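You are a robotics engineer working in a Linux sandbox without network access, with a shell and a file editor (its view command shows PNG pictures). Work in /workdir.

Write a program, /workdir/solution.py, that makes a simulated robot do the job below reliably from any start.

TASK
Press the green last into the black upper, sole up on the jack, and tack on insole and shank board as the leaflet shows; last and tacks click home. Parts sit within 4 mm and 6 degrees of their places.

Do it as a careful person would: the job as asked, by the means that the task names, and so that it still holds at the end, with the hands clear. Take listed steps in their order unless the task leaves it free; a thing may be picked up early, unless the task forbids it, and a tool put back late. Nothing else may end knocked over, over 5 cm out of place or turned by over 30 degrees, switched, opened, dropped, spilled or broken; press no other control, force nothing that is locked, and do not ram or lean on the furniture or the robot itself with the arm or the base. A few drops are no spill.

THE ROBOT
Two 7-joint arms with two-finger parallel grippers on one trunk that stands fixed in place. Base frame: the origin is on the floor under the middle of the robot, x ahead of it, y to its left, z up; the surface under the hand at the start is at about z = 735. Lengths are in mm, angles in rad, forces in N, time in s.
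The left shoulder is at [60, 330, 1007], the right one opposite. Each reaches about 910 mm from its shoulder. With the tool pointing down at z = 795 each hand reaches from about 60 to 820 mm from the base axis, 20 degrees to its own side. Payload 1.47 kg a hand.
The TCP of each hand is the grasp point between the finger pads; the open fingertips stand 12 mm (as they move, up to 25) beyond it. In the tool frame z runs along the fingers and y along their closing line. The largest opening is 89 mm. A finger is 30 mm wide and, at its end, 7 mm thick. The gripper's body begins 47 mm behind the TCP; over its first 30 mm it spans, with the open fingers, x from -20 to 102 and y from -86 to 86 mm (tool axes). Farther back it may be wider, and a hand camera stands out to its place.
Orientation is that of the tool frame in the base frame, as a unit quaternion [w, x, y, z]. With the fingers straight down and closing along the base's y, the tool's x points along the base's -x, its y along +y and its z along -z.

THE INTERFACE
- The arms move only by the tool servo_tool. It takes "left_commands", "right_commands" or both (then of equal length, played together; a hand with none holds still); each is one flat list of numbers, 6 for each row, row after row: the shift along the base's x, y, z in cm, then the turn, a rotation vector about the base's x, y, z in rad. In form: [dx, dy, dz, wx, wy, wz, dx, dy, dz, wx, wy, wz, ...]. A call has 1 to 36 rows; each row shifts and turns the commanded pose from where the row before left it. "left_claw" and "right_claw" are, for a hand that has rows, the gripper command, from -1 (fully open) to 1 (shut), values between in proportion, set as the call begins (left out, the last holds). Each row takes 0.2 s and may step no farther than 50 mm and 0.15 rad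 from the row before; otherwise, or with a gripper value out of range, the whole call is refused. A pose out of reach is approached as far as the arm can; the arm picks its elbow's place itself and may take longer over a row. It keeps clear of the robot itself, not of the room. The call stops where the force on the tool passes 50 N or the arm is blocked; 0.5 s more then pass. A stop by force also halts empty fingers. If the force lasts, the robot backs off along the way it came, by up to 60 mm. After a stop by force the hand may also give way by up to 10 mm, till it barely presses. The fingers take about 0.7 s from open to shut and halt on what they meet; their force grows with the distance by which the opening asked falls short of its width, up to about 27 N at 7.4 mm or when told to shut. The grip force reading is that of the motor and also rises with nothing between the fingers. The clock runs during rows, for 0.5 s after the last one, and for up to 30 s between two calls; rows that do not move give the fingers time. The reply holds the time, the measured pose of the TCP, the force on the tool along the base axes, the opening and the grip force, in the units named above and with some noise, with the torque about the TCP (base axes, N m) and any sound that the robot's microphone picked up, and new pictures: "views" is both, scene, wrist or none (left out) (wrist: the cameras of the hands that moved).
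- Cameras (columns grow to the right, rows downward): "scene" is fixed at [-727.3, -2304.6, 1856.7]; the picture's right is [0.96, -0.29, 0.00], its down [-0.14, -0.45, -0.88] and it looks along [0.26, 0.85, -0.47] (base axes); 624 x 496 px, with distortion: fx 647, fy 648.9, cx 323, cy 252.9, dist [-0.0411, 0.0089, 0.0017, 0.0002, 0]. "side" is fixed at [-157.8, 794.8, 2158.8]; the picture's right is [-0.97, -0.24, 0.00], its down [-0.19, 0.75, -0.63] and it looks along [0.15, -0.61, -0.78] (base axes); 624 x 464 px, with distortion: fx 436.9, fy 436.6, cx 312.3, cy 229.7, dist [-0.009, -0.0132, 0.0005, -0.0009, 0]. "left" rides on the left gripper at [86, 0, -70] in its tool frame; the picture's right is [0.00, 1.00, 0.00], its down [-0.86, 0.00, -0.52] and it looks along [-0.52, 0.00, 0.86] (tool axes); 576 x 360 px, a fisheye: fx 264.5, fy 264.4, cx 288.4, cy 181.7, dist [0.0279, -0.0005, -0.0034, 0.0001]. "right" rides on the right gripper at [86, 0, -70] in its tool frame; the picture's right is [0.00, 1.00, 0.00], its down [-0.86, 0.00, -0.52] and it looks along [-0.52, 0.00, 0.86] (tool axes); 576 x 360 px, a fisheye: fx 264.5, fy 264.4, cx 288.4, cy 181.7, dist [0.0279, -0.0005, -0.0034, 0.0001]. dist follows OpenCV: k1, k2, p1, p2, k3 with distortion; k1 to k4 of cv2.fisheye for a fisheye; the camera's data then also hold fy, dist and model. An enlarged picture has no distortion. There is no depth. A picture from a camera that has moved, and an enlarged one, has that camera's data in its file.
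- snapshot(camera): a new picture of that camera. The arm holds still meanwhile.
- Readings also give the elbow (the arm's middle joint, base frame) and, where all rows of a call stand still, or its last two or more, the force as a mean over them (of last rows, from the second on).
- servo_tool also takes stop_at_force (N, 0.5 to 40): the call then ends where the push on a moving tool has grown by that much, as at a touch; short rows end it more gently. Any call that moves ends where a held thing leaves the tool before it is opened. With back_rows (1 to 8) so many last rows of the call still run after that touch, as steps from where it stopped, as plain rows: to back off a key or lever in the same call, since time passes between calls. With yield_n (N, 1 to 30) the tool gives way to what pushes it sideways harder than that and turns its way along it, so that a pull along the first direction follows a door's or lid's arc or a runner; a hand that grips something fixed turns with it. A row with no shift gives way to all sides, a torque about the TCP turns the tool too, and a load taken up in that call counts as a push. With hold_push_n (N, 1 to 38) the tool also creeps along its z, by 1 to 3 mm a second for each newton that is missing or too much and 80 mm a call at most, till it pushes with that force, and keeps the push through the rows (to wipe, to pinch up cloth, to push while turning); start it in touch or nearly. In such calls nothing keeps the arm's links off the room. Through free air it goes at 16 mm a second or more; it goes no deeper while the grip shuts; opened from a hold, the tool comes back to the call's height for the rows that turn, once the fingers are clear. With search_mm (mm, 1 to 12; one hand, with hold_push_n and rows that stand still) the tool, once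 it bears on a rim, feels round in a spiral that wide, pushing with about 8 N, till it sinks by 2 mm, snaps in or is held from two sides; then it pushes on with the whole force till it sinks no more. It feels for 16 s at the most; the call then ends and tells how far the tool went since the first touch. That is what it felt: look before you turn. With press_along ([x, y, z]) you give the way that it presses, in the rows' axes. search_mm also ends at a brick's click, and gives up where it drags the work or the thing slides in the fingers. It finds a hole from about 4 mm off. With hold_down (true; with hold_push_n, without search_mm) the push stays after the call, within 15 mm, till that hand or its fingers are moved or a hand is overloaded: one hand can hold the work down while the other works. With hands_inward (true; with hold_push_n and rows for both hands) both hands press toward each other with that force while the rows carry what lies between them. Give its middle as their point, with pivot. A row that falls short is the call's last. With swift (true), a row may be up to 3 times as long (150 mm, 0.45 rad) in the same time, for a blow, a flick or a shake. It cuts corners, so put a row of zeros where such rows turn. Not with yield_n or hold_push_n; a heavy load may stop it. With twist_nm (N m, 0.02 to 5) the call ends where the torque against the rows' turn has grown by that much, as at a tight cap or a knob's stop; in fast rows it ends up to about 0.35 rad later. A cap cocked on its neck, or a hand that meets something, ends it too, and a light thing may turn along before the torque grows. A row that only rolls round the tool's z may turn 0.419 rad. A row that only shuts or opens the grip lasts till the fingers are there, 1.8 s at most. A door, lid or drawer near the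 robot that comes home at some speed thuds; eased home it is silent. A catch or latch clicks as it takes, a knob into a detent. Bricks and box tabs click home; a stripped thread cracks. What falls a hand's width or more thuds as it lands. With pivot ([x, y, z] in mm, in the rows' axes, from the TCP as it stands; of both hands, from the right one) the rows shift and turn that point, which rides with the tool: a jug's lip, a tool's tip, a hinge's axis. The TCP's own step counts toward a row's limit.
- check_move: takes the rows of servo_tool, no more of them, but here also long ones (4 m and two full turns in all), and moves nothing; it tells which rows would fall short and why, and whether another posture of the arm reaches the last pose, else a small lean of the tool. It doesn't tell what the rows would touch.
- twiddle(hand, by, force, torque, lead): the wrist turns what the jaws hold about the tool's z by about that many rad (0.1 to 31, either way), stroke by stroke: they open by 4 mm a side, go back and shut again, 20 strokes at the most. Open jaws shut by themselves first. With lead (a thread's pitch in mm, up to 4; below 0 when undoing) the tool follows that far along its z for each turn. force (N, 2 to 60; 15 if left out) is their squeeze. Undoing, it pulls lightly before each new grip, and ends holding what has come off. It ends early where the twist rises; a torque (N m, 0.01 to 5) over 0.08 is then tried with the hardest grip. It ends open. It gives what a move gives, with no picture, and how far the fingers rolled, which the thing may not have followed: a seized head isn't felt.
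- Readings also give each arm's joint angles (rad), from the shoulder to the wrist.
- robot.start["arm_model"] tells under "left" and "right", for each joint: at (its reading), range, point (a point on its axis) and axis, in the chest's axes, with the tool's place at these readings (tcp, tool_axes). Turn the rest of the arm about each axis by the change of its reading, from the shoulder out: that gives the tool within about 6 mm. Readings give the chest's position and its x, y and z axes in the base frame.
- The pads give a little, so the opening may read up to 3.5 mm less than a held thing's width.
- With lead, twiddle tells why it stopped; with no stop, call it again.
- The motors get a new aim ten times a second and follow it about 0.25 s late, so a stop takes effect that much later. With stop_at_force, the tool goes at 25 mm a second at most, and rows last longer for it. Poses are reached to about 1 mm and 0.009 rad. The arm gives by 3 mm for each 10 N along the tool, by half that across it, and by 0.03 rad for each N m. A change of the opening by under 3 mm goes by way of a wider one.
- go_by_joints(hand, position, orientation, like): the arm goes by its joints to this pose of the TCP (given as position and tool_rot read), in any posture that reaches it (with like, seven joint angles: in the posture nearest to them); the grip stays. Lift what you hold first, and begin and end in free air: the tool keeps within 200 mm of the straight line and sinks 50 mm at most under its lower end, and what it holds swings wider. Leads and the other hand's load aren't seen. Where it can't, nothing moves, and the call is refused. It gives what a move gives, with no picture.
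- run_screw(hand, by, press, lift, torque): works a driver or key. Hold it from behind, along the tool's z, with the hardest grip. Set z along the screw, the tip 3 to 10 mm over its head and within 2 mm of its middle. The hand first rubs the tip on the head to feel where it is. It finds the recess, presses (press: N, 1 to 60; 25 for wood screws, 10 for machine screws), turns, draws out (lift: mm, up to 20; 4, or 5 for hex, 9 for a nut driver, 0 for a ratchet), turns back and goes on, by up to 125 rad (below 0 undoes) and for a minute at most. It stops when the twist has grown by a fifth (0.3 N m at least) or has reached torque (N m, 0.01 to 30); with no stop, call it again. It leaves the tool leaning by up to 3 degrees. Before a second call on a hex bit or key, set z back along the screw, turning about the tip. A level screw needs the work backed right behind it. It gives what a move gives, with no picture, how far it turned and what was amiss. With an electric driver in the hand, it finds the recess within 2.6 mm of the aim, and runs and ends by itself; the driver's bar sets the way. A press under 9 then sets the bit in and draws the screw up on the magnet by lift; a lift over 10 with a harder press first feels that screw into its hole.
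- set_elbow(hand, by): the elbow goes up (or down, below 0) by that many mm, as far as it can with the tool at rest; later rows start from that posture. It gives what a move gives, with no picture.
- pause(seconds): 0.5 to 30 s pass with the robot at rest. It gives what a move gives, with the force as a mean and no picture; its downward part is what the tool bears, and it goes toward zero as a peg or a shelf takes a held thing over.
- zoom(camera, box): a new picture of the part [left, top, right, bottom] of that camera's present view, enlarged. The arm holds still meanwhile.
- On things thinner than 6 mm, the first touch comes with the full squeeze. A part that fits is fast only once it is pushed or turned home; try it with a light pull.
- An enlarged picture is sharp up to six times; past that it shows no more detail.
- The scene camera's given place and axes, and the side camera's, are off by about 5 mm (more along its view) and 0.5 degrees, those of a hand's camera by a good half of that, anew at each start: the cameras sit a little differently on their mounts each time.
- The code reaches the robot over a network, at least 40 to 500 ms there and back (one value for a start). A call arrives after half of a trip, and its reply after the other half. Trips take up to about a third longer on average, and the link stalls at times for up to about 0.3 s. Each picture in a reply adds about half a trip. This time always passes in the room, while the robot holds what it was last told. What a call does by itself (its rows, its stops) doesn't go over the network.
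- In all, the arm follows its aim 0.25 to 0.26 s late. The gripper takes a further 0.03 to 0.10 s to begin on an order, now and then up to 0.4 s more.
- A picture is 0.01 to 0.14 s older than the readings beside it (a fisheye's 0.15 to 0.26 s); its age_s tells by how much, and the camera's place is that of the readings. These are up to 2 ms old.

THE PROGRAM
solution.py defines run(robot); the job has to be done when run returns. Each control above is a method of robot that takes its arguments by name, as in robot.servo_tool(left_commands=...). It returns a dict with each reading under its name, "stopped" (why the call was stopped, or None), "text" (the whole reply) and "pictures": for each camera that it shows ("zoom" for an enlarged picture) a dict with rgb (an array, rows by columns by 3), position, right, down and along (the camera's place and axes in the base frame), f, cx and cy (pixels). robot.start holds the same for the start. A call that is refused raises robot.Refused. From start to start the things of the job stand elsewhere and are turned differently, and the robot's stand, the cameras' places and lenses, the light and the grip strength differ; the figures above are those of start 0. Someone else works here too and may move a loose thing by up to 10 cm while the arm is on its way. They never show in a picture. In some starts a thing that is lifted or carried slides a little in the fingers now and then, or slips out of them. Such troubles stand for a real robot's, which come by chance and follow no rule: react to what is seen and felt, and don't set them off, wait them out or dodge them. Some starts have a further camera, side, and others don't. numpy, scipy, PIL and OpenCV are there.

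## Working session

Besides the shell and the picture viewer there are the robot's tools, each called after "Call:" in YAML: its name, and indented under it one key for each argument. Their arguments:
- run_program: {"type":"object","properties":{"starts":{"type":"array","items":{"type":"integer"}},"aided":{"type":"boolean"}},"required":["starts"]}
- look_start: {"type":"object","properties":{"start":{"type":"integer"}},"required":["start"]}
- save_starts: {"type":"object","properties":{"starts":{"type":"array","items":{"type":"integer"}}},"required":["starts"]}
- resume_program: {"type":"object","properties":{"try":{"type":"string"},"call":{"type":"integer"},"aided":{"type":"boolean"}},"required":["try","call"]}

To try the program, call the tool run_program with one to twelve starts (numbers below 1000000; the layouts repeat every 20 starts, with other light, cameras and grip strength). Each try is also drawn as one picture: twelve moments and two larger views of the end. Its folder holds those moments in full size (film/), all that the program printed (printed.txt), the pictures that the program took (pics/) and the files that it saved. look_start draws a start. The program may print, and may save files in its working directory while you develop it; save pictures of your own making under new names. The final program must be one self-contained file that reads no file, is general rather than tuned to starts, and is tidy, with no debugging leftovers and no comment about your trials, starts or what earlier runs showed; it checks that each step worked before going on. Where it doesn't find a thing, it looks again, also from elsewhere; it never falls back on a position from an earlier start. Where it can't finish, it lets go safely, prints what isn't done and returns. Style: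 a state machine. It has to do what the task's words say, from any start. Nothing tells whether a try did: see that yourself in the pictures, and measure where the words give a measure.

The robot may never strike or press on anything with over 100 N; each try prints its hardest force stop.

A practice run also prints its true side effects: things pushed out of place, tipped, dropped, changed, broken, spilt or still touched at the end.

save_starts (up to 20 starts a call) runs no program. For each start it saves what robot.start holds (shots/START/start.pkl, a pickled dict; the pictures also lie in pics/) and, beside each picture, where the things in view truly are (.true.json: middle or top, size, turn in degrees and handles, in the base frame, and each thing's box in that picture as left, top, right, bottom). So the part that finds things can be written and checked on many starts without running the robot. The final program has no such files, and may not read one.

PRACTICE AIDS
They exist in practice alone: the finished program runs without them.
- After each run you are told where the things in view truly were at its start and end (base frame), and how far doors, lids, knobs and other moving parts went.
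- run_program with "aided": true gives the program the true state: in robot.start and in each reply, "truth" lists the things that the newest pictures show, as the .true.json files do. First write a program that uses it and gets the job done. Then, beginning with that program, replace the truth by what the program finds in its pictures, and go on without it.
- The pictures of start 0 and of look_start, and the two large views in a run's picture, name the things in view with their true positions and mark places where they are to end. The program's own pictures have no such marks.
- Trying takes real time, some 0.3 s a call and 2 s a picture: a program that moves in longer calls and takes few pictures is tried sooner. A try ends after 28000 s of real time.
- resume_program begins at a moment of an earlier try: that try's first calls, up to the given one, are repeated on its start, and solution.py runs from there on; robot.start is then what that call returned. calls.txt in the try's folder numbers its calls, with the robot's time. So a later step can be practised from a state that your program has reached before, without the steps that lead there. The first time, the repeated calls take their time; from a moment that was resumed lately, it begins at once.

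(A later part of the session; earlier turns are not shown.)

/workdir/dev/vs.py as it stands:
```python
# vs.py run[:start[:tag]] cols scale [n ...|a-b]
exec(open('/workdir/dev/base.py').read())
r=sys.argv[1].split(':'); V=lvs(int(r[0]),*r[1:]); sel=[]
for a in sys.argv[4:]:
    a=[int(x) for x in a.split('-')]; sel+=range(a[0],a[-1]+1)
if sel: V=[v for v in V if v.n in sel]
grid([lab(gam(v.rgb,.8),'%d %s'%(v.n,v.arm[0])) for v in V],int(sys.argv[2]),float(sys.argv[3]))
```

Call:
run_program:
  starts: [21,22,23,25,26,27,28,29,30,31,36,38]
  aided: true

```text
start 21: the program ran to its end; ended at 875 s after 450 calls; force stops 0; side effects: none; picture: runs/032_start21/film.png
truly, at the start (base frame, mm): moulded upper middle [517.0, 186.0, 773.0], turned -1.0 degrees; punched insole middle [534.0, -76.0, 750.0], turned 0.0 degrees; shank board middle [479.0, -165.0, 750.0], turned 0.0 degrees; tack-holed last middle [523.0, 304.0, 777.0], turned 1.0 degrees; insole tack middle [478.0, -221.0, 741.0], turned 97.0 degrees; insole tack middle [536.0, -217.0, 741.0], turned 73.0 degrees; insole tack middle [664.0, -244.0, 741.0], turned 124.0 degrees; tack block middle [530.0, -250.0, 746.0], turned -90.0 degrees; steel shank strip middle [460.0, -338.0, 750.0], turned 0.0 degrees; insole rest middle [534.0, -110.0, 742.0], turned -90.0 degrees; cork filler middle [585.0, -338.0, 751.0], turned 0.0 degrees; chestnut lift middle [420.0, -425.0, 752.0], turned 0.0 degrees; ribbed heel tip middle [498.0, -425.0, 753.0], turned -90.0 degrees; tan lift middle [574.0, -425.0, 752.0], turned 0.0 degrees; soling parts board middle [535.0, -440.0, 742.0], turned -90.0 degrees; dark lift middle [652.0, -425.0, 752.0], turned 0.0 degrees
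truly, at the end (base frame, mm): moulded upper middle [558.0, 56.0, 820.0], turned 1.0 degrees; punched insole middle [559.0, 56.0, 861.0], turned 0.0 degrees; shank board middle [510.0, 57.0, 864.0], turned 0.0 degrees; tack-holed last middle [558.0, 56.0, 817.0], turned 0.0 degrees; insole tack middle [560.0, 57.0, 866.0], turned 149.0 degrees; insole tack middle [465.0, 56.0, 866.0], turned -168.0 degrees; insole tack middle [635.0, 57.0, 863.0], turned 180.0 degrees; chestnut lift middle [420.0, -425.0, 752.0], turned 0.0 degrees; steel shank strip middle [460.0, -338.0, 750.0], turned 0.0 degrees; ribbed heel tip middle [498.0, -425.0, 753.0], turned -90.0 degrees; soling parts board middle [535.0, -440.0, 742.0], turned -90.0 degrees; tan lift middle [574.0, -425.0, 752.0], turned 0.0 degrees; tack block middle [530.0, -250.0, 746.0], turned -90.0 degrees; cork filler middle [585.0, -338.0, 751.0], turned 0.0 degrees; left-foot leather outsole middle [535.0, -529.0, 751.0], turned 0.0 degrees; dark lift middle [652.0, -425.0, 752.0], turned 0.0 degrees
[444] 4 of 4 clicks heard, 3 tacks seen in their places

start 22: the program ran to its end; ended at 1006 s after 485 calls; force stops 0; side effects: none; picture: runs/032_start22/film.png
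truly, at the start (base frame, mm): moulded upper middle [373.0, 288.0, 773.0], turned 1.0 degrees; punched insole middle [400.0, 20.0, 750.0], turned 0.0 degrees; shank board middle [345.0, -70.0, 750.0], turned 0.0 degrees; tack-holed last middle [454.0, 409.0, 777.0], turned 2.0 degrees; insole tack middle [282.0, -153.0, 741.0], turned 97.0 degrees; insole tack middle [369.0, -120.0, 741.0], turned 126.0 degrees; insole tack middle [530.0, -155.0, 741.0], turned 175.0 degrees; tack block middle [380.0, -150.0, 746.0], turned -90.0 degrees; steel shank strip middle [310.0, -238.0, 750.0], turned 0.0 degrees; cork filler middle [435.0, -238.0, 751.0], turned 0.0 degrees; ribbed heel tip middle [348.0, -325.0, 753.0], turned -90.0 degrees; tan lift middle [424.0, -325.0, 752.0], turned 0.0 degrees; insole rest middle [400.0, -15.0, 742.0], turned -90.0 degrees; chestnut lift middle [270.0, -325.0, 752.0], turned 0.0 degrees; soling parts board middle [385.0, -340.0, 742.0], turned -90.0 degrees; lasting leaflet middle [699.0, 89.0, 868.0], turned -90.0 degrees
truly, at the end (base frame, mm): moulded upper middle [410.0, 156.0, 821.0], turned 1.0 degrees; punched insole middle [412.0, 156.0, 861.0], turned 0.0 degrees; shank board middle [362.0, 156.0, 864.0], turned 0.0 degrees; tack-holed last middle [410.0, 156.0, 817.0], turned 1.0 degrees; insole tack middle [486.0, 157.0, 863.0], turned -6.0 degrees; insole tack middle [316.0, 155.0, 866.0], turned 164.0 degrees; insole tack middle [411.0, 156.0, 866.0], turned 179.0 degrees; ribbed heel tip middle [348.0, -325.0, 753.0], turned -90.0 degrees; left-foot leather outsole middle [385.0, -430.0, 751.0], turned 0.0 degrees; tan lift middle [424.0, -325.0, 752.0], turned 0.0 degrees; chestnut lift middle [270.0, -325.0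, 752.0], turned 0.0 degrees; soling parts board middle [385.0, -340.0, 742.0], turned -90.0 degrees; steel shank strip middle [310.0, -238.0, 750.0], turned 0.0 degrees; dark lift middle [502.0, -325.0, 752.0], turned 0.0 degrees; cork filler middle [435.0, -238.0, 751.0], turned 0.0 degrees; star nut middle [575.0, -445.0, 744.0], turned 90.0 degrees
[485] 4 of 4 clicks heard, 3 tacks seen in their places

start 23: the program ran to its end; ended at 914 s after 383 calls; force stops 0; side effects: none; picture: runs/032_start23/film.png
truly, at the start (base frame, mm): moulded upper middle [555.0, 139.0, 773.0], turned -1.0 degrees; punched insole middle [508.0, -123.0, 750.0], turned 2.0 degrees; shank board middle [456.0, -215.0, 750.0], turned 2.0 degrees; tack-holed last middle [547.0, 260.0, 777.0], turned -1.0 degrees; insole tack middle [423.0, -282.0, 741.0], turned 35.0 degrees; insole tack middle [613.0, -308.0, 741.0], turned 162.0 degrees; insole tack middle [657.0, -289.0, 741.0], turned 63.0 degrees; insole rest middle [509.0, -158.0, 742.0], turned -88.0 degrees; steel shank strip middle [460.0, -388.0, 750.0], turned 0.0 degrees; tack block middle [530.0, -300.0, 746.0], turned -90.0 degrees; lasting leaflet middle [827.0, -95.0, 868.0], turned -96.0 degrees; chestnut lift middle [420.0, -475.0, 752.0], turned 0.0 degrees; ribbed heel tip middle [498.0, -475.0, 753.0], turned -90.0 degrees; cork filler middle [585.0, -388.0, 751.0], turned 0.0 degrees; tan lift middle [574.0, -475.0, 752.0], turned 0.0 degrees; soling parts board middle [535.0, -490.0, 742.0], turned -90.0 degrees
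truly, at the end (base frame, mm): moulded upper middle [559.0, 6.0, 820.0], turned 1.0 degrees; punched insole middle [559.0, 7.0, 861.0], turned 1.0 degrees; shank board middle [509.0, 7.0, 864.0], turned 1.0 degrees; tack-holed last middle [559.0, 6.0, 817.0], turned 0.0 degrees; insole tack middle [560.0, 6.0, 866.0], turned 177.0 degrees; insole tack middle [465.0, 6.0, 866.0], turned 180.0 degrees; insole tack middle [635.0, 7.0, 863.0], turned -178.0 degrees; steel shank strip middle [460.0, -388.0, 750.0], turned 0.0 degrees; chestnut lift middle [420.0, -475.0, 752.0], turned 0.0 degrees; ribbed heel tip middle [498.0, -475.0, 753.0], turned -90.0 degrees; tack block middle [530.0, -300.0, 746.0], turned -90.0 degrees; cork filler middle [585.0, -388.0, 751.0], turned 0.0 degrees; soling parts board middle [535.0, -490.0, 742.0], turned -90.0 degrees; tan lift middle [574.0, -475.0, 752.0], turned 0.0 degrees; left-foot leather outsole middle [535.0, -579.0, 751.0], turned 0.0 degrees; insole rest middle [509.0, -158.0, 742.0], turned -88.0 degrees
[383] 4 of 4 clicks heard, 3 tacks seen in their places

start 25: the program ran to its end; ended at 940 s after 453 calls; force stops 0; side effects: none; picture: runs/032_start25/film.png
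truly, at the start (base frame, mm): moulded upper middle [497.0, 290.0, 773.0], turned 4.0 degrees; punched insole middle [500.0, 20.0, 750.0], turned 0.0 degrees; shank board middle [445.0, -70.0, 750.0], turned 0.0 degrees; tack-holed last middle [451.0, 416.0, 777.0], turned -2.0 degrees; insole tack middle [331.0, 73.0, 741.0], turned -45.0 degrees; insole tack middle [460.0, -149.0, 757.0], turned 92.0 degrees; insole tack middle [557.0, 91.0, 745.0], turned -40.0 degrees; insole rest middle [500.0, -15.0, 742.0], turned -90.0 degrees; tack block middle [460.0, -149.0, 746.0], turned -88.0 degrees; steel shank strip middle [410.0, -238.0, 750.0], turned 0.0 degrees; cork filler middle [535.0, -238.0, 751.0], turned 0.0 degrees; chestnut lift middle [370.0, -325.0, 752.0], turned 0.0 degrees; ribbed heel tip middle [448.0, -325.0, 753.0], turned -90.0 degrees; tan lift middle [524.0, -325.0, 752.0], turned 0.0 degrees; soling parts board middle [485.0, -340.0, 742.0], turned -90.0 degrees
truly, at the end (base frame, mm): moulded upper middle [508.0, 155.0, 820.0], turned 0.0 degrees; punched insole middle [509.0, 154.0, 861.0], turned 0.0 degrees; shank board middle [460.0, 155.0, 864.0], turned 0.0 degrees; tack-holed last middle [508.0, 155.0, 817.0], turned 0.0 degrees; insole tack middle [585.0, 155.0, 863.0], turned 1.0 degrees; insole tack middle [415.0, 155.0, 866.0], turned 96.0 degrees; insole tack middle [510.0, 155.0, 866.0], turned -154.0 degrees; chestnut lift middle [370.0, -325.0, 752.0], turned 0.0 degrees; ribbed heel tip middle [448.0, -325.0, 753.0], turned -90.0 degrees; left-foot leather outsole middle [485.0, -430.0, 751.0], turned 0.0 degrees; steel shank strip middle [410.0, -238.0, 750.0], turned 0.0 degrees; soling parts board middle [485.0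, -340.0, 742.0], turned -90.0 degrees; tan lift middle [524.0, -325.0, 752.0], turned 0.0 degrees; cork filler middle [535.0, -238.0, 751.0], turned 0.0 degrees; dark lift middle [602.0, -325.0, 752.0], turned 0.0 degrees; tack block middle [460.0, -149.0, 746.0], turned -88.0 degrees
[453] 4 of 4 clicks heard, 3 tacks seen in their places

start 26: the program ran to its end; ended at 1097 s after 547 calls; force stops 0; side effects: none; picture: runs/032_start26/film.png
truly, at the start (base frame, mm): moulded upper middle [403.0, 249.0, 773.0], turned 2.0 degrees; punched insole middle [400.0, -30.0, 750.0], turned 0.0 degrees; shank board middle [345.0, -120.0, 750.0], turned 0.0 degrees; tack-holed last middle [458.0, 370.0, 777.0], turned -2.0 degrees; insole tack middle [257.0, -195.0, 741.0], turned -49.0 degrees; insole tack middle [380.0, -200.0, 757.0], turned 90.0 degrees; insole tack middle [426.0, 47.0, 747.0], turned 10.0 degrees; tack block middle [380.0, -200.0, 746.0], turned -90.0 degrees; cork filler middle [435.0, -288.0, 751.0], turned 0.0 degrees; insole rest middle [400.0, -65.0, 742.0], turned -90.0 degrees; steel shank strip middle [310.0, -288.0, 750.0], turned 0.0 degrees; tan lift middle [424.0, -375.0, 752.0], turned 0.0 degrees; dark lift middle [502.0, -375.0, 752.0], turned 0.0 degrees; ribbed heel tip middle [348.0, -375.0, 753.0], turned -90.0 degrees; soling parts board middle [385.0, -390.0, 742.0], turned -90.0 degrees; chestnut lift middle [270.0, -375.0, 752.0], turned 0.0 degrees
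truly, at the end (base frame, mm): moulded upper middle [410.0, 104.0, 820.0], turned 0.0 degrees; punched insole middle [411.0, 104.0, 861.0], turned -1.0 degrees; shank board middle [361.0, 105.0, 864.0], turned 0.0 degrees; tack-holed last middle [410.0, 104.0, 817.0], turned -1.0 degrees; insole tack middle [486.0, 104.0, 863.0], turned 0.0 degrees; insole tack middle [316.0, 106.0, 866.0], turned 70.0 degrees; insole tack middle [411.0, 104.0, 866.0], turned -173.0 degrees; ribbed heel tip middle [348.0, -375.0, 753.0], turned -90.0 degrees; tan lift middle [424.0, -375.0, 752.0], turned 0.0 degrees; chestnut lift middle [270.0, -375.0, 752.0], turned 0.0 degrees; soling parts board middle [385.0, -390.0, 742.0], turned -90.0 degrees; left-foot leather outsole middle [385.0, -480.0, 751.0], turned 0.0 degrees; steel shank strip middle [310.0, -288.0, 750.0], turned 0.0 degrees; cork filler middle [435.0, -288.0, 751.0], turned 0.0 degrees; dark lift middle [502.0, -375.0, 752.0], turned 0.0 degrees; tack block middle [380.0, -201.0, 746.0], turned -90.0 degrees
[114] TURN_SHOE: the left arm was stopped on its way (stopped in row 2 (left hand): the held thing left the tool; the commanded pose is now the measured one)
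[292] CHECK_SHEET: the insole lies 2.5 mm off
[329] PICK_SHEET: the right arm did not get where it should (stopped in row 1 (right hand): the held thing left the tool; the commanded pose is now the measured one)
[547] 4 of 4 clicks heard, 3 tacks seen in their places

start 27: the program ran to its end; ended at 941 s after 464 calls; force stops 0; side effects: none; picture: runs/032_start27/film.png
truly, at the start (base frame, mm): moulded upper middle [477.0, 331.0, 773.0], turned 2.0 degrees; punched insole middle [488.0, 71.0, 750.0], turned 0.0 degrees; shank board middle [433.0, -18.0, 750.0], turned 0.0 degrees; tack-holed last middle [423.0, 459.0, 777.0], turned 3.0 degrees; insole tack middle [335.0, -92.0, 741.0], turned -134.0 degrees; insole tack middle [425.0, -130.0, 741.0], turned -76.0 degrees; insole tack middle [607.0, -112.0, 741.0], turned -146.0 degrees; cork filler middle [485.0, -188.0, 751.0], turned 0.0 degrees; tack block middle [430.0, -100.0, 746.0], turned -90.0 degrees; steel shank strip middle [360.0, -188.0, 750.0], turned 0.0 degrees; ribbed heel tip middle [398.0, -275.0, 753.0], turned -90.0 degrees; tan lift middle [474.0, -275.0, 752.0], turned 0.0 degrees; soling parts board middle [435.0, -290.0, 742.0], turned -90.0 degrees; chestnut lift middle [320.0, -275.0, 752.0], turned 0.0 degrees; dark lift middle [552.0, -275.0, 752.0], turned 0.0 degrees; insole rest middle [488.0, 37.0, 742.0], turned -90.0 degrees
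truly, at the end (base frame, mm): moulded upper middle [458.0, 206.0, 820.0], turned 0.0 degrees; punched insole middle [460.0, 206.0, 861.0], turned 1.0 degrees; shank board middle [410.0, 205.0, 864.0], turned 1.0 degrees; tack-holed last middle [458.0, 206.0, 817.0], turned 1.0 degrees; insole tack middle [535.0, 207.0, 863.0], turned 179.0 degrees; insole tack middle [365.0, 205.0, 866.0], turned -152.0 degrees; insole tack middle [460.0, 206.0, 866.0], turned -180.0 degrees; left-foot leather outsole middle [435.0, -380.0, 751.0], turned 0.0 degrees; ribbed heel tip middle [398.0, -275.0, 753.0], turned -90.0 degrees; chestnut lift middle [320.0, -275.0, 752.0], turned 0.0 degrees; soling parts board middle [435.0, -290.0, 742.0], turned -90.0 degrees; tan lift middle [474.0, -275.0, 752.0], turned 0.0 degrees; steel shank strip middle [360.0, -188.0, 750.0], turned 0.0 degrees; dark lift middle [552.0, -275.0, 752.0], turned 0.0 degrees; cork filler middle [485.0, -188.0, 751.0], turned 0.0 degrees; sole clamp bar middle [298.0, -595.0, 745.0], turned -90.0 degrees
[83] PICK_SHOE: the upper has been moved
[464] 4 of 4 clicks heard, 3 tacks seen in their places

start 28: the program ran to its end; ended at 899 s after 451 calls; force stops 0; side effects: none; picture: runs/032_start28/film.png
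truly, at the start (base frame, mm): moulded upper middle [355.0, 344.0, 773.0], turned 1.0 degrees; punched insole middle [417.0, 56.0, 750.0], turned 1.0 degrees; shank board middle [364.0, -35.0, 750.0], turned 1.0 degrees; tack-holed last middle [389.0, 461.0, 777.0], turned -2.0 degrees; insole tack middle [245.0, -25.0, 741.0], turned 165.0 degrees; insole tack middle [407.0, -104.0, 757.0], turned 92.0 degrees; insole tack middle [594.0, -104.0, 741.0], turned -119.0 degrees; lasting leaflet middle [676.0, 151.0, 868.0], turned -87.0 degrees; tack block middle [407.0, -104.0, 746.0], turned -88.0 degrees; insole rest middle [417.0, 22.0, 742.0], turned -89.0 degrees; cork filler middle [435.0, -188.0, 751.0], turned 0.0 degrees; steel shank strip middle [310.0, -188.0, 750.0], turned 0.0 degrees; ribbed heel tip middle [348.0, -275.0, 753.0], turned -90.0 degrees; tan lift middle [424.0, -275.0, 752.0], turned 0.0 degrees; chestnut lift middle [270.0, -275.0, 752.0], turned 0.0 degrees; dark lift middle [502.0, -275.0, 752.0], turned 0.0 degrees
truly, at the end (base frame, mm): moulded upper middle [408.0, 207.0, 820.0], turned 1.0 degrees; punched insole middle [409.0, 207.0, 861.0], turned 1.0 degrees; shank board middle [360.0, 207.0, 864.0], turned 1.0 degrees; tack-holed last middle [408.0, 206.0, 817.0], turned 1.0 degrees; insole tack middle [485.0, 208.0, 863.0], turned -179.0 degrees; insole tack middle [315.0, 205.0, 866.0], turned 73.0 degrees; insole tack middle [410.0, 207.0, 866.0], turned -179.0 degrees; left-foot leather outsole middle [385.0, -380.0, 751.0], turned 0.0 degrees; ribbed heel tip middle [348.0, -275.0, 753.0], turned -90.0 degrees; tan lift middle [424.0, -275.0, 752.0], turned 0.0 degrees; soling parts board middle [385.0, -290.0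, 742.0], turned -90.0 degrees; chestnut lift middle [270.0, -275.0, 752.0], turned 0.0 degrees; dark lift middle [502.0, -275.0, 752.0], turned 0.0 degrees; steel shank strip middle [310.0, -188.0, 750.0], turned 0.0 degrees; cork filler middle [435.0, -188.0, 751.0], turned 0.0 degrees; star nut middle [575.0, -395.0, 744.0], turned 90.0 degrees
[137] PICK_SHOE: the last has been moved
[448] 4 of 4 clicks heard, 3 tacks seen in their places

start 29: the program ran to its end; ended at 886 s after 441 calls; force stops 0; side effects: none; picture: runs/032_start29/film.png
truly, at the start (base frame, mm): moulded upper middle [419.0, 286.0, 773.0], turned 5.0 degrees; punched insole middle [444.0, 28.0, 750.0], turned 1.0 degrees; shank board middle [390.0, -63.0, 750.0], turned 1.0 degrees; tack-holed last middle [439.0, 411.0, 777.0], turned -2.0 degrees; insole tack middle [341.0, -136.0, 741.0], turned 151.0 degrees; insole tack middle [412.0, -158.0, 757.0], turned 86.0 degrees; insole tack middle [612.0, -142.0, 741.0], turned -141.0 degrees; tack block middle [412.0, -158.0, 746.0], turned -94.0 degrees; cork filler middle [485.0, -238.0, 751.0], turned 0.0 degrees; steel shank strip middle [360.0, -238.0, 750.0], turned 0.0 degrees; ribbed heel tip middle [398.0, -325.0, 753.0], turned -90.0 degrees; tan lift middle [474.0, -325.0, 752.0], turned 0.0 degrees; insole rest middle [445.0, -7.0, 742.0], turned -89.0 degrees; soling parts board middle [435.0, -340.0, 742.0], turned -90.0 degrees; chestnut lift middle [320.0, -325.0, 752.0], turned 0.0 degrees; dark lift middle [552.0, -325.0, 752.0], turned 0.0 degrees
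truly, at the end (base frame, mm): moulded upper middle [460.0, 156.0, 821.0], turned 1.0 degrees; punched insole middle [462.0, 156.0, 861.0], turned 1.0 degrees; shank board middle [412.0, 155.0, 864.0], turned 1.0 degrees; tack-holed last middle [460.0, 156.0, 817.0], turned 1.0 degrees; insole tack middle [536.0, 157.0, 863.0], turned 171.0 degrees; insole tack middle [366.0, 155.0, 866.0], turned 66.0 degrees; insole tack middle [461.0, 156.0, 866.0], turned 180.0 degrees; ribbed heel tip middle [398.0, -325.0, 753.0], turned -90.0 degrees; chestnut lift middle [320.0, -325.0, 752.0], turned 0.0 degrees; left-foot leather outsole middle [435.0, -430.0, 751.0], turned 0.0 degrees; soling parts board middle [435.0, -340.0, 742.0], turned -90.0 degrees; tan lift middle [474.0, -325.0, 752.0], turned 0.0 degrees; steel shank strip middle [360.0, -238.0, 750.0], turned 0.0 degrees; cork filler middle [485.0, -238.0, 751.0], turned 0.0 degrees; dark lift middle [552.0, -325.0, 752.0], turned 0.0 degrees; tack block middle [412.0, -158.0, 746.0], turned -94.0 degrees
[441] 4 of 4 clicks heard, 3 tacks seen in their places

start 30: the program ran to its end; ended at 1203 s after 640 calls; force stops 0; side effects: none; picture: runs/032_start30/film.png
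truly, at the start (base frame, mm): moulded upper middle [408.0, 244.0, 773.0], turned -2.0 degrees; punched insole middle [450.0, -30.0, 750.0], turned 0.0 degrees; shank board middle [395.0, -120.0, 750.0], turned 0.0 degrees; tack-holed last middle [455.0, 375.0, 777.0], turned -2.0 degrees; insole tack middle [296.0, 135.0, 741.0], turned -169.0 degrees; insole tack middle [317.0, -192.0, 741.0], turned -42.0 degrees; insole tack middle [634.0, -109.0, 741.0], turned 73.0 degrees; tack block middle [430.0, -200.0, 746.0], turned -90.0 degrees; insole rest middle [450.0, -65.0, 742.0], turned -90.0 degrees; cork filler middle [485.0, -288.0, 751.0], turned 0.0 degrees; steel shank strip middle [360.0, -288.0, 750.0], turned 0.0 degrees; ribbed heel tip middle [398.0, -375.0, 753.0], turned -90.0 degrees; tan lift middle [474.0, -375.0, 752.0], turned 0.0 degrees; chestnut lift middle [320.0, -375.0, 752.0], turned 0.0 degrees; dark lift middle [552.0, -375.0, 752.0], turned 0.0 degrees; soling parts board middle [435.0, -390.0, 742.0], turned -90.0 degrees
truly, at the end (base frame, mm): moulded upper middle [460.0, 106.0, 820.0], turned 0.0 degrees; punched insole middle [461.0, 106.0, 861.0], turned 0.0 degrees; shank board middle [411.0, 106.0, 864.0], turned 1.0 degrees; tack-holed last middle [460.0, 106.0, 817.0], turned 1.0 degrees; insole tack middle [536.0, 107.0, 863.0], turned 13.0 degrees; insole tack middle [366.0, 105.0, 866.0], turned -176.0 degrees; insole tack middle [461.0, 106.0, 866.0], turned -179.0 degrees; ribbed heel tip middle [398.0, -375.0, 753.0], turned -90.0 degrees; chestnut lift middle [320.0, -375.0, 752.0], turned 0.0 degrees; steel shank strip middle [360.0, -288.0, 750.0], turned 0.0 degrees; tan lift middle [474.0, -375.0, 752.0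], turned 0.0 degrees; soling parts board middle [435.0, -390.0, 742.0], turned -90.0 degrees; left-foot leather outsole middle [435.0, -480.0, 751.0], turned 0.0 degrees; cork filler middle [485.0, -288.0, 751.0], turned 0.0 degrees; dark lift middle [552.0, -375.0, 752.0], turned 0.0 degrees; tack block middle [430.0, -200.0, 746.0], turned -90.0 degrees
[159] TURN_SHOE: the left arm was stopped on its way (stopped in row 8 (left hand): the held thing left the tool; the commanded pose is now the measured one)
[273] LAY_SHEET: the right arm was stopped on its way (stopped in row 1 (right hand): the held thing left the tool; the commanded pose is now the measured one)
[355] PICK_SHEET: the right arm did not get where it should (stopped in row 3 (right hand): the held thing left the tool; the commanded pose is now the measured one)
[396] PICK_SHEET: the right arm did not get where it should (stopped in row 3 (right hand): the held thing left the tool; the commanded pose is now the measured one)
[640] 4 of 4 clicks heard, 3 tacks seen in their places

start 31: the program ran to its end; ended at 397 s after 172 calls; force stops 0; side effects: none; picture: runs/032_start31/film.png
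truly, at the start (base frame, mm): moulded upper middle [543.0, 143.0, 773.0], turned -2.0 degrees; punched insole middle [540.0, -125.0, 750.0], turned -2.0 degrees; shank board middle [482.0, -213.0, 750.0], turned -2.0 degrees; tack-holed last middle [531.0, 267.0, 777.0], turned -4.0 degrees; insole tack middle [433.0, -294.0, 741.0], turned 95.0 degrees; insole tack middle [625.0, -276.0, 741.0], turned -166.0 degrees; insole tack middle [654.0, -283.0, 741.0], turned 52.0 degrees; steel shank strip middle [460.0, -388.0, 750.0], turned 0.0 degrees; tack block middle [530.0, -300.0, 746.0], turned -90.0 degrees; chestnut lift middle [420.0, -475.0, 752.0], turned 0.0 degrees; insole rest middle [539.0, -160.0, 742.0], turned -92.0 degrees; ribbed heel tip middle [498.0, -475.0, 753.0], turned -90.0 degrees; cork filler middle [585.0, -388.0, 751.0], turned 0.0 degrees; tan lift middle [574.0, -475.0, 752.0], turned 0.0 degrees; soling parts board middle [535.0, -490.0, 742.0], turned -90.0 degrees
truly, at the end (base frame, mm): moulded upper middle [543.0, 143.0, 773.0], turned -2.0 degrees; punched insole middle [540.0, -125.0, 750.0], turned -2.0 degrees; shank board middle [482.0, -213.0, 750.0], turned -2.0 degrees; tack-holed last middle [531.0, 267.0, 777.0], turned -4.0 degrees; insole tack middle [433.0, -294.0, 741.0], turned 95.0 degrees; insole tack middle [625.0, -276.0, 741.0], turned -166.0 degrees; insole tack middle [654.0, -283.0, 741.0], turned 52.0 degrees; steel shank strip middle [460.0, -388.0, 750.0], turned 0.0 degrees; chestnut lift middle [420.0, -475.0, 752.0], turned 0.0 degrees; ribbed heel tip middle [498.0, -475.0, 753.0], turned -90.0 degrees; tack block middle [530.0, -300.0, 746.0], turned -90.0 degrees; cork filler middle [585.0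, -388.0, 751.0], turned 0.0 degrees; soling parts board middle [535.0, -490.0, 742.0], turned -90.0 degrees; tan lift middle [574.0, -475.0, 752.0], turned 0.0 degrees; left-foot leather outsole middle [535.0, -579.0, 751.0], turned 0.0 degrees; insole rest middle [539.0, -160.0, 742.0], turned -92.0 degrees
[48] CALIBRATE: the insole's holes were seen too seldom
[68] CALIBRATE: the insole is not in sight
[110] CALIBRATE: the insole's holes were seen too seldom
[152] CALIBRATE: the insole's holes were seen too seldom
[172] CALIBRATE: the insole is not in sight
[172] not done: clearing of the jack, upper, last, insole, shank board, waist tack, heel tack, toe tack

start 36: the program ran to its end; ended at 912 s after 415 calls; force stops 0; side effects: none; picture: runs/032_start36/film.png
truly, at the start (base frame, mm): moulded upper middle [424.0, 250.0, 773.0], turned 1.0 degrees; punched insole middle [393.0, -25.0, 750.0], turned 0.0 degrees; shank board middle [339.0, -115.0, 750.0], turned 0.0 degrees; tack-holed last middle [386.0, 362.0, 777.0], turned 1.0 degrees; insole tack middle [337.0, -187.0, 741.0], turned 91.0 degrees; insole tack middle [385.0, -213.0, 757.0], turned 91.0 degrees; insole tack middle [514.0, -200.0, 741.0], turned -70.0 degrees; cork filler middle [435.0, -288.0, 751.0], turned 0.0 degrees; tack block middle [385.0, -213.0, 746.0], turned -89.0 degrees; steel shank strip middle [310.0, -288.0, 750.0], turned 0.0 degrees; tan lift middle [424.0, -375.0, 752.0], turned 0.0 degrees; ribbed heel tip middle [348.0, -375.0, 753.0], turned -90.0 degrees; dark lift middle [502.0, -375.0, 752.0], turned 0.0 degrees; soling parts board middle [385.0, -390.0, 742.0], turned -90.0 degrees; chestnut lift middle [270.0, -375.0, 752.0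], turned 0.0 degrees; insole rest middle [393.0, -60.0, 742.0], turned -90.0 degrees
truly, at the end (base frame, mm): moulded upper middle [409.0, 106.0, 820.0], turned 1.0 degrees; punched insole middle [410.0, 105.0, 861.0], turned 1.0 degrees; shank board middle [361.0, 106.0, 864.0], turned 0.0 degrees; tack-holed last middle [410.0, 106.0, 817.0], turned 1.0 degrees; insole tack middle [486.0, 107.0, 863.0], turned -174.0 degrees; insole tack middle [316.0, 105.0, 866.0], turned 71.0 degrees; insole tack middle [411.0, 106.0, 866.0], turned 1.0 degrees; ribbed heel tip middle [348.0, -375.0, 753.0], turned -90.0 degrees; tan lift middle [424.0, -375.0, 752.0], turned 0.0 degrees; chestnut lift middle [270.0, -375.0, 752.0], turned 0.0 degrees; soling parts board middle [385.0, -390.0, 742.0], turned -90.0 degrees; left-foot leather outsole middle [385.0, -480.0, 751.0], turned 0.0 degrees; steel shank strip middle [310.0, -288.0, 750.0], turned 0.0 degrees; cork filler middle [435.0, -288.0, 751.0], turned 0.0 degrees; dark lift middle [502.0, -375.0, 752.0], turned 0.0 degrees; tack block middle [385.0, -214.0, 746.0], turned -89.0 degrees
[415] 4 of 4 clicks heard, 3 tacks seen in their places

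start 38: the program ran to its end; ended at 861 s after 448 calls; force stops 0; side effects: none; picture: runs/032_start38/film.png
truly, at the start (base frame, mm): moulded upper middle [554.0, 188.0, 773.0], turned -1.0 degrees; punched insole middle [558.0, -63.0, 750.0], turned 0.0 degrees; shank board middle [503.0, -153.0, 750.0], turned 0.0 degrees; tack-holed last middle [573.0, 313.0, 777.0], turned 1.0 degrees; insole tack middle [415.0, -255.0, 741.0], turned 150.0 degrees; insole tack middle [591.0, -283.0, 741.0], turned 136.0 degrees; insole tack middle [648.0, -216.0, 741.0], turned 128.0 degrees; steel shank strip middle [460.0, -338.0, 750.0], turned 0.0 degrees; chestnut lift middle [420.0, -425.0, 752.0], turned 0.0 degrees; tack block middle [531.0, -253.0, 746.0], turned -90.0 degrees; insole rest middle [558.0, -98.0, 742.0], turned -90.0 degrees; ribbed heel tip middle [498.0, -425.0, 753.0], turned -90.0 degrees; cork filler middle [585.0, -338.0, 751.0], turned 0.0 degrees; soling parts board middle [535.0, -440.0, 742.0], turned -90.0 degrees; tan lift middle [574.0, -425.0, 752.0], turned 0.0 degrees
truly, at the end (base frame, mm): moulded upper middle [559.0, 57.0, 820.0], turned 1.0 degrees; punched insole middle [560.0, 57.0, 861.0], turned 1.0 degrees; shank board middle [511.0, 57.0, 864.0], turned 0.0 degrees; tack-holed last middle [559.0, 56.0, 817.0], turned 1.0 degrees; insole tack middle [560.0, 57.0, 866.0], turned -178.0 degrees; insole tack middle [635.0, 57.0, 863.0], turned -103.0 degrees; insole tack middle [465.0, 56.0, 866.0], turned -179.0 degrees; chestnut lift middle [420.0, -425.0, 752.0], turned 0.0 degrees; steel shank strip middle [460.0, -338.0, 750.0], turned 0.0 degrees; ribbed heel tip middle [498.0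, -425.0, 753.0], turned -90.0 degrees; soling parts board middle [535.0, -440.0, 742.0], turned -90.0 degrees; tan lift middle [574.0, -425.0, 752.0], turned 0.0 degrees; tack block middle [530.0, -251.0, 746.0], turned -88.0 degrees; cork filler middle [585.0, -338.0, 751.0], turned 0.0 degrees; left-foot leather outsole middle [535.0, -529.0, 751.0], turned 0.0 degrees; dark lift middle [652.0, -425.0, 752.0], turned 0.0 degrees
[440] 4 of 4 clicks heard, 3 tacks seen in their places
```

```bash
cd /workdir; cp -r src bak/src_032; sed -n 1,62p src/21_sight.py; sed -n '/^def find_hole/,/^def triangulate/p' src/21_sight.py; head -20 runs/032_start31/log.txt | cut -c1-200; python dev/vs.py 32:31 5 0.36 1-48
```

```text
# ---------------------------------------------------------------- colours, patterns and holes

# The ranges of each paint's tones, counted from those of the bench's mat.
PAINTS = {
    "mat": ((-0.9, 0.5), (-0.05, 0.05), (-0.05, 0.05)),
    "mat or its glow": ((-1.6, 0.5), (-0.07, 0.13), (-0.22, 0.06)),
    "green": ((-1.5, -0.25), (-0.03, 0.08), (-0.16, -0.04)),
    "black": ((-2.6, -0.65), (0.07, 0.2), (0.06, 0.165)),
    "dark": ((-4.0, -1.45), (-0.1, 0.25), (-0.12, 0.2)),
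    "steel": ((-2.6, -0.45), (0.0, 0.14), (0.13, 0.27)),
    "white": ((-0.4, 0.9), (0.08, 0.22), (0.03, 0.2)),
    "red": ((-1.7, -0.4), (0.72, 1.1), (-0.14, 0.1)),
    "orange": ((-2.2, -0.1), (0.58, 1.0), (-0.95, -0.33)),
    "yellow": ((-1.6, 0.7), (0.1, 0.46), (-2.0, -0.55)),
}


def balanced(view):
    """The view's tones, counted from those of the mat in it, which takes out the exposure and the colour cast."""
    if view.tones is None:
        all_tones, usual = tones(view.rgb), np.array([5.0, -0.16, -0.09])
        mat = all_tones[np.all(np.abs(all_tones - usual) < [0.7, 0.1, 0.1], axis=-1)]
        if len(mat) > 0.02 * all_tones[..., 0].size:
            usual = np.median(mat[mat[:, 0] >= np.median(mat[:, 0])], axis=0)
        view.tones = all_tones - usual.astype(np.float32)
    return view.tones


def paint(view, *names):
    """For each pixel, from 0 to 1, whether it has one of these paints."""
    share = 0
    for name in names:
        low, high = np.array(PAINTS[name], np.float32).T
        inside = np.minimum(balanced(view) - low, high - balanced(view)) / np.float32([0.2, 0.04, 0.04])
        share = share + np.clip(inside.min(-1) + 0.5, 0, 1)
    return np.minimum(share, 1)


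def level_grid(middle, reach, grain):
    """A square of points on the level plane through the middle; x grows down its rows and y along them."""
    offsets = np.arange(-round(reach / grain), round(reach / grain) + 1) * grain
    return middle + offsets[:, None, None] * X + offsets[None, :, None] * Y


def lay(view, image, points):
    """What an image of the view's size holds at a grid of points, and which of these are in sight."""
    pixels = np.clip(view.project(points), -10, 5000)
    hidden = cv2.dilate(hidden_by(view, view.hands), disc(4))
    return sample(image, pixels), view.shows(pixels) & (sample(hidden, pixels) == 0)


class Pattern:
    """How a thing looks from above. Each layer has its paints, its height and the outlines that it fills."""

    def __init__(self, *layers):
        self.layers = layers
        self.reach = max(np.linalg.norm(o, axis=1).max() for _, _, outlines in layers for o in outlines) + 12

    @functools.lru_cache(maxsize=None)
    def kernels(self, grain):
        half, kernels = int(self.reach / grain) + 1, []
def find_hole(view, point, leeway=3.0, radius=2.0):
    """The pixel of the middle of the hole that lies in a level face near the point, or None."""
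    grain = radius / 6
    points = level_grid(point, leeway + 3.5 * radius, grain)
    pixels = view.project(points)
    patch = sample(cv2.GaussianBlur(view.rgb, (0, 0), max(0.5, 0.5 * grain * view.scale(point))), pixels)
    contrast = np.linalg.norm(np.log((patch + 8.0) / (cv2.medianBlur(patch, 33) + 8.0)), axis=-1).astype(np.float32)
    away = np.hypot(*np.mgrid[-11:12, -11:12])
    inside, around = away < 5.5, (away > 8) & (away < 11)
    score = cv2.filter2D(np.minimum(contrast, 0.6), -1, inside / inside.sum() - around / around.sum())
    score[(np.linalg.norm(points - point, axis=-1) > leeway) | ~view.shows(pixels, 2 * radius * view.scale(point))] = 0
    if score.max() < 0.2:
        return None
    middle = points[np.unravel_index(score.argmax(), score.shape)]
    for _ in range(4):
        away = np.linalg.norm(points - middle, axis=-1) / radius
        level = max(np.percentile(contrast[away < 0.7], 20), 0.15)
        weight = np.clip(2 * contrast / level - 0.5, 0, 1) * (away < 1.6) + 1e-9
        middle = (points * weight[..., None]).sum((0, 1)) / weight.sum()
    return view.project(middle) if 0.55 < np.sqrt(weight.sum() / np.pi) / 6 < 1.45 else None


def solve(misses, leeway, slack):
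    """The small step, within about the leeway, that makes the misses least; those far over the slack count little."""
    leeway, step = np.array(leeway, float), np.zeros(len(leeway))
    for wide in (30, 10, 5, 3, 2, 2, 2):
        miss = misses(step)
        J = np.column_stack([(misses(step + 1e-5 * e) - miss) / 1e-5 for e in np.eye(len(step))])
        w = 1 / slack**2 / (1 + (miss / slack / wide) ** 2) ** 2
        step = step - np.linalg.solve(J.T * w @ J + np.diag(leeway**-2), J.T * w @ miss + step / leeway**2)
    return step


def hole_misses(sightings, pose, mount=None):
    """How far (mm) a part's holes are from where they were seen. A sighting is a view, a hole and its pixel."""
    return np.concatenate([(view.project(pose @ hole, mount and view.given @ mount) - pixel) / view.scale(pose.p)
                           for view, hole, pixel in sightings])


def sight_holes(views, pose, holes, leeway):
    found = [(view, hole, find_hole(view, pose @ hole, leeway)) for view in views for hole in holes]
    return [(view, hole, pixel) for view, hole, pixel in found
            if pixel is not None and not hidden_by(view, view.hands)[int(pixel[1]), int(pixel[0])]]


def fit_holes(sightings, pose, least, rise, tilt):
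    """The pose that fits the sighted holes, or at least so many of them; or None.

    It may rise (mm) and tilt (degrees) by about so much.
    """
    leeway = np.r_[10, 10, rise, np.radians([tilt, tilt, 10])]
    for count in range(len(sightings), least - 1, -1):
        fits = []
        for some in itertools.combinations(sightings, count):
            fit = pose.nudged(solve(lambda step: hole_misses(some, pose.nudged(step)), leeway, 0.25))
            fits.append((np.abs(hole_misses(some, fit)).max(), fit))
        miss, fit = min(fits, key=first)
        if miss < (1.2 if count == len(sightings) else 0.8):
            return fit
    return None


def fit_mount(sightings, poses):
    """The correction to a hand camera's given place, from the holes of level parts, and the usual miss."""
    def misses(step):
        mount, moves = Pose().nudged(step[:6]), step[6:].reshape(-1, 4)
        return np.concatenate([hole_misses(seen, pose.nudged(np.r_[move[:3], 0, 0, move[3]]), mount)
                               for seen, pose, move in zip(sightings, poses, moves)])

    step = solve(misses, [4, 4, 8, 0.01, 0.01, 0.01] + [15, 15, 0.5, 0.1] * len(poses), 0.25)
    return Pose().nudged(step[:6]), float(np.percentile(np.abs(misses(step)), 85))
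0 t0 SURVEY clearing of the jack
26 t84 CALIBRATE clearing of the jack
>> CALIBRATE: the insole's holes were seen too seldom
48 t139 RECOVER clearing of the jack
48 t139 CALIBRATE clearing of the jack
>> CALIBRATE: the insole is not in sight
68 t172 RECOVER clearing of the jack
68 t172 CALIBRATE clearing of the jack
>> CALIBRATE: the insole's holes were seen too seldom
110 t283 RECOVER clearing of the jack
110 t283 CALIBRATE clearing of the jack
>> CALIBRATE: the insole's holes were seen too seldom
152 t366 RECOVER clearing of the jack
152 t366 CALIBRATE clearing of the jack
>> CALIBRATE: the insole is not in sight
172 t397 RECOVER clearing of the jack
172 t397 GIVE_UP clearing of the jack
>> not done: clearing of the jack, upper, last, insole, shank board, waist tack, heel tack, toe tack
```

View /workdir/tmp/m.png

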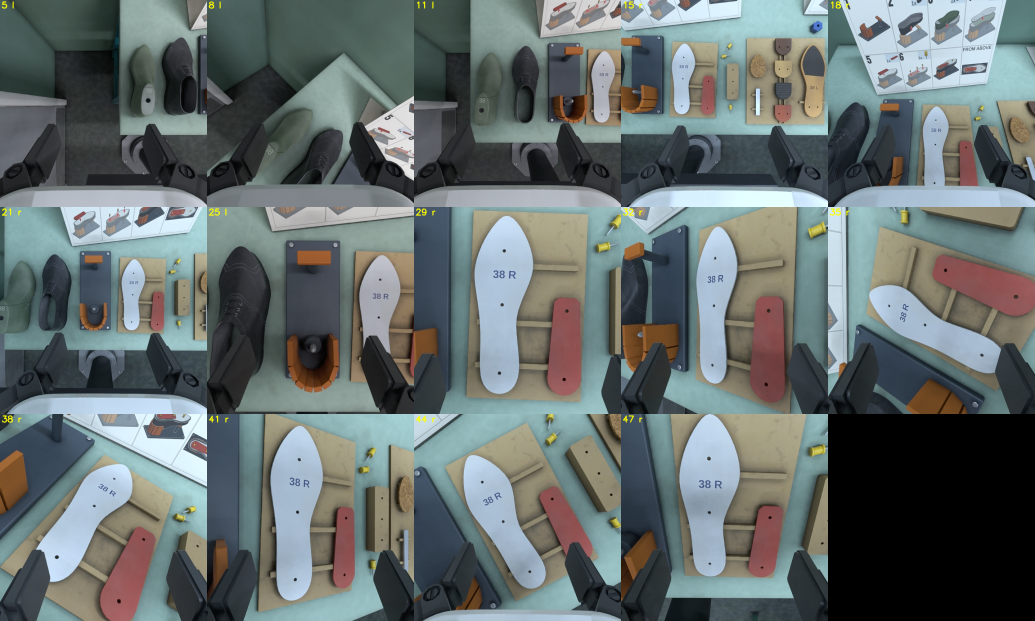

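```bash
cd /workdir && sed -n '/^def tones/,/^def /p' src/*.py | head -12; sed -n '/^class View/,/^def /p' src/10_geometry.py; cat dev/base.py | head -40; ls shots | tr '\n' ' '; grep -n "paint(\|balanced(\|tones" src/*.py | cut -c1-170
```

```text
def tones(rgb):
    """Brightness, and red and blue against green, all as logarithms."""
    log = np.log(cv2.GaussianBlur(rgb.astype(np.float32), (0, 0), 0.8) + 6)
    return np.dstack([log[..., 1], log[..., 0] - log[..., 1], log[..., 2] - log[..., 1]])


def likeness(view, mask, hidden, margin):
class View:
    """A picture from a hand's camera. The mount is the correction to the place given for the camera."""

    def __init__(self, picture, given, mount, hands=()):
        self.rgb, self.hands = np.asarray(picture["rgb"]), list(hands)
        self.given, self.pose = given, given @ mount
        self.f = float(picture["f"])
        self.centre = np.array([picture["cx"], picture["cy"]], float)
        self.fisheye = np.array(picture["dist"], float) if picture.get("model") == "fisheye" else None
        self.tones = None

    def _bend(self, theta):
        return theta * (1 + sum(k * theta ** (2 * i + 2) for i, k in enumerate(self.fisheye)))

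    def project(self, points, pose=None):
        pose = pose or self.pose
        q = (np.asarray(points, float) - pose.p) @ pose.R
        if self.fisheye is None:
            return self.f * q[..., :2] / np.maximum(q[..., 2:], 1) + self.centre
        r = np.maximum(np.linalg.norm(q[..., :2], axis=-1, keepdims=True), 1e-9)
        return self.f * q[..., :2] / r * self._bend(np.minimum(np.arctan2(r, q[..., 2:]), 1.6)) + self.centre

    def rays(self, pixels):
        xy = (np.asarray(pixels, float) - self.centre) / self.f
        r = np.maximum(np.linalg.norm(xy, axis=-1, keepdims=True), 1e-9)
        if self.fisheye is not None:
            theta = r
            for _ in range(5):
                theta = theta * r / self._bend(theta)
            xy = xy / r * np.tan(np.minimum(theta, 1.5))
        return unit(np.concatenate([xy, np.ones_like(r)], -1)) @ self.pose.R.T

    def on_plane(self, pixels, point, normal=Z):
        d = self.rays(pixels)
        return self.pose.p + d * ((point - self.pose.p) @ normal / (d @ normal))[..., None]

    def scale(self, point):
        """Pixels to the millimetre at a point."""
        q = (np.asarray(point, float) - self.pose.p) @ self.pose.R
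        return self.f / max(q[2] if self.fisheye is None else np.linalg.norm(q), 1)

    def shows(self, pixels, margin=2):
        size = np.array(self.rgb.shape[1::-1])
        return np.all((pixels >= margin) & (pixels <= size - 1 - margin), axis=-1)


def sample(image, pixels):
import pickle,glob,json,sys
import numpy as np
np.set_printoptions(precision=2,suppress=True,linewidth=200)
for _f in sorted(glob.glob('/workdir/src/*.py')): exec(compile(open(_f).read(),_f,'exec'))
def load(f): return pickle.load(open(f,'rb'))
def mount6(c): return Pose(c[:3],spin(c[3:6]))
def grid(ims,cols,sc=1,out='/workdir/tmp/m.png'):
    ims=[cv2.resize(i,None,fx=sc,fy=sc,interpolation=cv2.INTER_AREA if sc<1 else cv2.INTER_CUBIC) for i in ims]
    H=max(i.shape[0] for i in ims);W=max(i.shape[1] for i in ims)
    ims=[cv2.copyMakeBorder(i,0,H-i.shape[0],0,W-i.shape[1],0) for i in ims]
    while len(ims)%cols: ims.append(np.zeros_like(ims[0]))
    cv2.imwrite(out,np.vstack([np.hstack(ims[i:i+cols]) for i in range(0,len(ims),cols)])[...,::-1])
def gam(rgb,g=.7): return (255*(rgb/255.)**g).astype(np.uint8)
def dots(im,uv,col=(255,0,0),r=1):
    for u in np.asarray(uv).reshape(-1,2):
        if np.abs(u).max()<1e4: cv2.circle(im,(int(round(u[0]*16)),int(round(u[1]*16))),int(r*16),col,-1,cv2.LINE_AA,4)
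def qR(q): return Rotation.from_quat([q[1],q[2],q[3],q[0]]).as_matrix()
def tool(c,h): return Pose(c[h+'_position'],qR(c[h+'_tool_rot']))
def lv(run,n):
    f=glob.glob('/workdir/runs/%03d_*/v%04d.pkl'%(run,n))[0] if isinstance(run,int) else run
    d=load(f); v=View.__new__(View); v.__dict__.update(d); v.tones=None; v.rgb=cv2.imdecode(d['rgb'],1); v.given=Pose(*d['given']); v.pose=Pose(*d['pose']); v.hands=[Pose(*v.tools[v.arm][:2])@k for k in in_the_way(v.tools[v.arm][2])] if len(v.hands)==16 else v.hands; return v
def lvs(run,start='*',tag=None):
    V=[lv(f,0) for f in sorted(glob.glob('/workdir/runs/%03d_start%s/v[0-9][0-9][0-9][0-9].pkl'%(run,start)))]
    return [v for v in V if tag is None or v.tag==tag]
def lab(im,t): im=np.ascontiguousarray(im); cv2.putText(im,str(t),(4,22),0,.8,(255,255,0),2); return im
def ps(P): return '%s r%s'%(P.p.round(1),np.degrees(rotvec(P.R)).round(1))
def psu(P): return '%s r%s'%(P.p.round(1),np.degrees(rotvec(P.R@DOWNWARD)).round(1))
DATA=[(17,1),(17,2),(17,3),(18,0),(18,6),(18,10),(18,15),(18,19),(18,12)]
def TT(v,n,i=0):
    t=v.truth[n][i]; return Pose(t['centre'],turn(Z,t['yaw']))
def cal(r,s,tag=None):
    M=load('/workdir/tmp/mounts.pkl'); V=lvs(r,s,tag)
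    for v in V: v.pose=v.given@Pose(*M[r,s,v.arm])
    return V

def T6(t):
    "true tack pose (frame under head, x along pin)"
    e=np.radians(t['tilt']-90); a=np.radians(t['yaw']+90); d=np.array([np.cos(e)*np.cos(a),np.cos(e)*np.sin(a),np.sin(e)])
    return np.array(t['centre'],float),d
0 1 10 11 12 13 14 15 16 17 18 19 2 3 4 5 6 7 8 9 src/10_geometry.py:96:        self.tones = None
src/20_shapes.py:65:def tones(rgb):
src/20_shapes.py:73:    cells = np.clip((tones(view.rgb) - [1.7, -0.6, -0.6]) / [0.125, 0.0375, 0.0375], 0, 31).astype(int)
src/21_sight.py:4:# The ranges of each paint's tones, counted from those of the bench's mat.
src/21_sight.py:19:def balanced(view):
src/21_sight.py:20:    """The view's tones, counted from those of the mat in it, which takes out the exposure and the colour cast."""
src/21_sight.py:21:    if view.tones is None:
src/21_sight.py:22:        all_tones, usual = tones(view.rgb), np.array([5.0, -0.16, -0.09])
src/21_sight.py:23:        mat = all_tones[np.all(np.abs(all_tones - usual) < [0.7, 0.1, 0.1], axis=-1)]
src/21_sight.py:24:        if len(mat) > 0.02 * all_tones[..., 0].size:
src/21_sight.py:26:        view.tones = all_tones - usual.astype(np.float32)
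src/21_sight.py:27:    return view.tones
src/21_sight.py:30:def paint(view, *names):
src/21_sight.py:35:        inside = np.minimum(balanced(view) - low, high - balanced(view)) / np.float32([0.2, 0.04, 0.04])
src/21_sight.py:76:            image = cv2.GaussianBlur(paint(view, *paints), (0, 0), 0.1 + 0.4 * grain * view.scale(near))
src/24_finding.py:8:    mask = cv2.morphologyEx(np.uint8(paint(view, "yellow") > 0.5), cv2.MORPH_CLOSE, disc(max(1.5, 1.5 * scale)))
src/24_finding.py:35:    image = cv2.GaussianBlur(tones(view.rgb), (0, 0), 0.2 * view.scale(tack.p)) * np.float32([0.6, 3, 2])
src/24_finding.py:87:    start, yellows = held, [np.argwhere(paint(view, "yellow") > 0.5)[:, ::-1] for view in views]
src/24_finding.py:119:        laid = [lay(view, paint(view, name), self.points) for view in views]
src/24_finding.py:145:        laid = cv2.GaussianBlur(lay(view, balanced(view), self.points)[0], (0, 0), 0.7 / self.grain)
src/24_finding.py:175:    share = (2 * paint(view, *shoe.paints) - 1) * (1 - hidden_by(view, view.hands))
src/40_job.py:99:                if paint(view, "mat")[around].mean() > 0.4 or not any(b.shades(spot) for b in self.blocks["leaflets"]):
```

Call:
save_starts:
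  starts: [40,41,42,43,44,45,46,47,48,49,50,51,52,53,54,55,56,57,58,59]

```text
shots/40: start.pkl, pics/000_scene.true.json, pics/000_right.true.json, pics/000_left.true.json, pics/000_side.true.json
shots/41: start.pkl, pics/000_scene.true.json, pics/000_right.true.json, pics/000_left.true.json, pics/000_side.true.json
shots/42: start.pkl, pics/000_scene.true.json, pics/000_right.true.json, pics/000_left.true.json, pics/000_side.true.json
shots/43: start.pkl, pics/000_scene.true.json, pics/000_right.true.json, pics/000_left.true.json, pics/000_side.true.json
shots/44: start.pkl, pics/000_scene.true.json, pics/000_right.true.json, pics/000_left.true.json, pics/000_side.true.json
shots/45: start.pkl, pics/000_scene.true.json, pics/000_right.true.json, pics/000_left.true.json, pics/000_side.true.json
shots/46: start.pkl, pics/000_scene.true.json, pics/000_right.true.json, pics/000_left.true.json, pics/000_side.true.json
shots/47: start.pkl, pics/000_scene.true.json, pics/000_right.true.json, pics/000_left.true.json, pics/000_side.true.json
shots/48: start.pkl, pics/000_scene.true.json, pics/000_right.true.json, pics/000_left.true.json, pics/000_side.true.json
shots/49: start.pkl, pics/000_scene.true.json, pics/000_right.true.json, pics/000_left.true.json, pics/000_side.true.json
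shots/50: start.pkl, pics/000_scene.true.json, pics/000_right.true.json, pics/000_left.true.json, pics/000_side.true.json
shots/51: start.pkl, pics/000_scene.true.json, pics/000_right.true.json, pics/000_left.true.json, pics/000_side.true.json
shots/52: start.pkl, pics/000_scene.true.json, pics/000_right.true.json, pics/000_left.true.json, pics/000_side.true.json
shots/53: start.pkl, pics/000_scene.true.json, pics/000_right.true.json, pics/000_left.true.json, pics/000_side.true.json
shots/54: start.pkl, pics/000_scene.true.json, pics/000_right.true.json, pics/000_left.true.json, pics/000_side.true.json
shots/55: start.pkl, pics/000_scene.true.json, pics/000_right.true.json, pics/000_left.true.json, pics/000_side.true.json
shots/56: start.pkl, pics/000_scene.true.json, pics/000_right.true.json, pics/000_left.true.json, pics/000_side.true.json
shots/57: start.pkl, pics/000_scene.true.json, pics/000_right.true.json, pics/000_left.true.json, pics/000_side.true.json
shots/58: start.pkl, pics/000_scene.true.json, pics/000_right.true.json, pics/000_left.true.json, pics/000_side.true.json
shots/59: start.pkl, pics/000_scene.true.json, pics/000_right.true.json, pics/000_left.true.json, pics/000_side.true.json
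```

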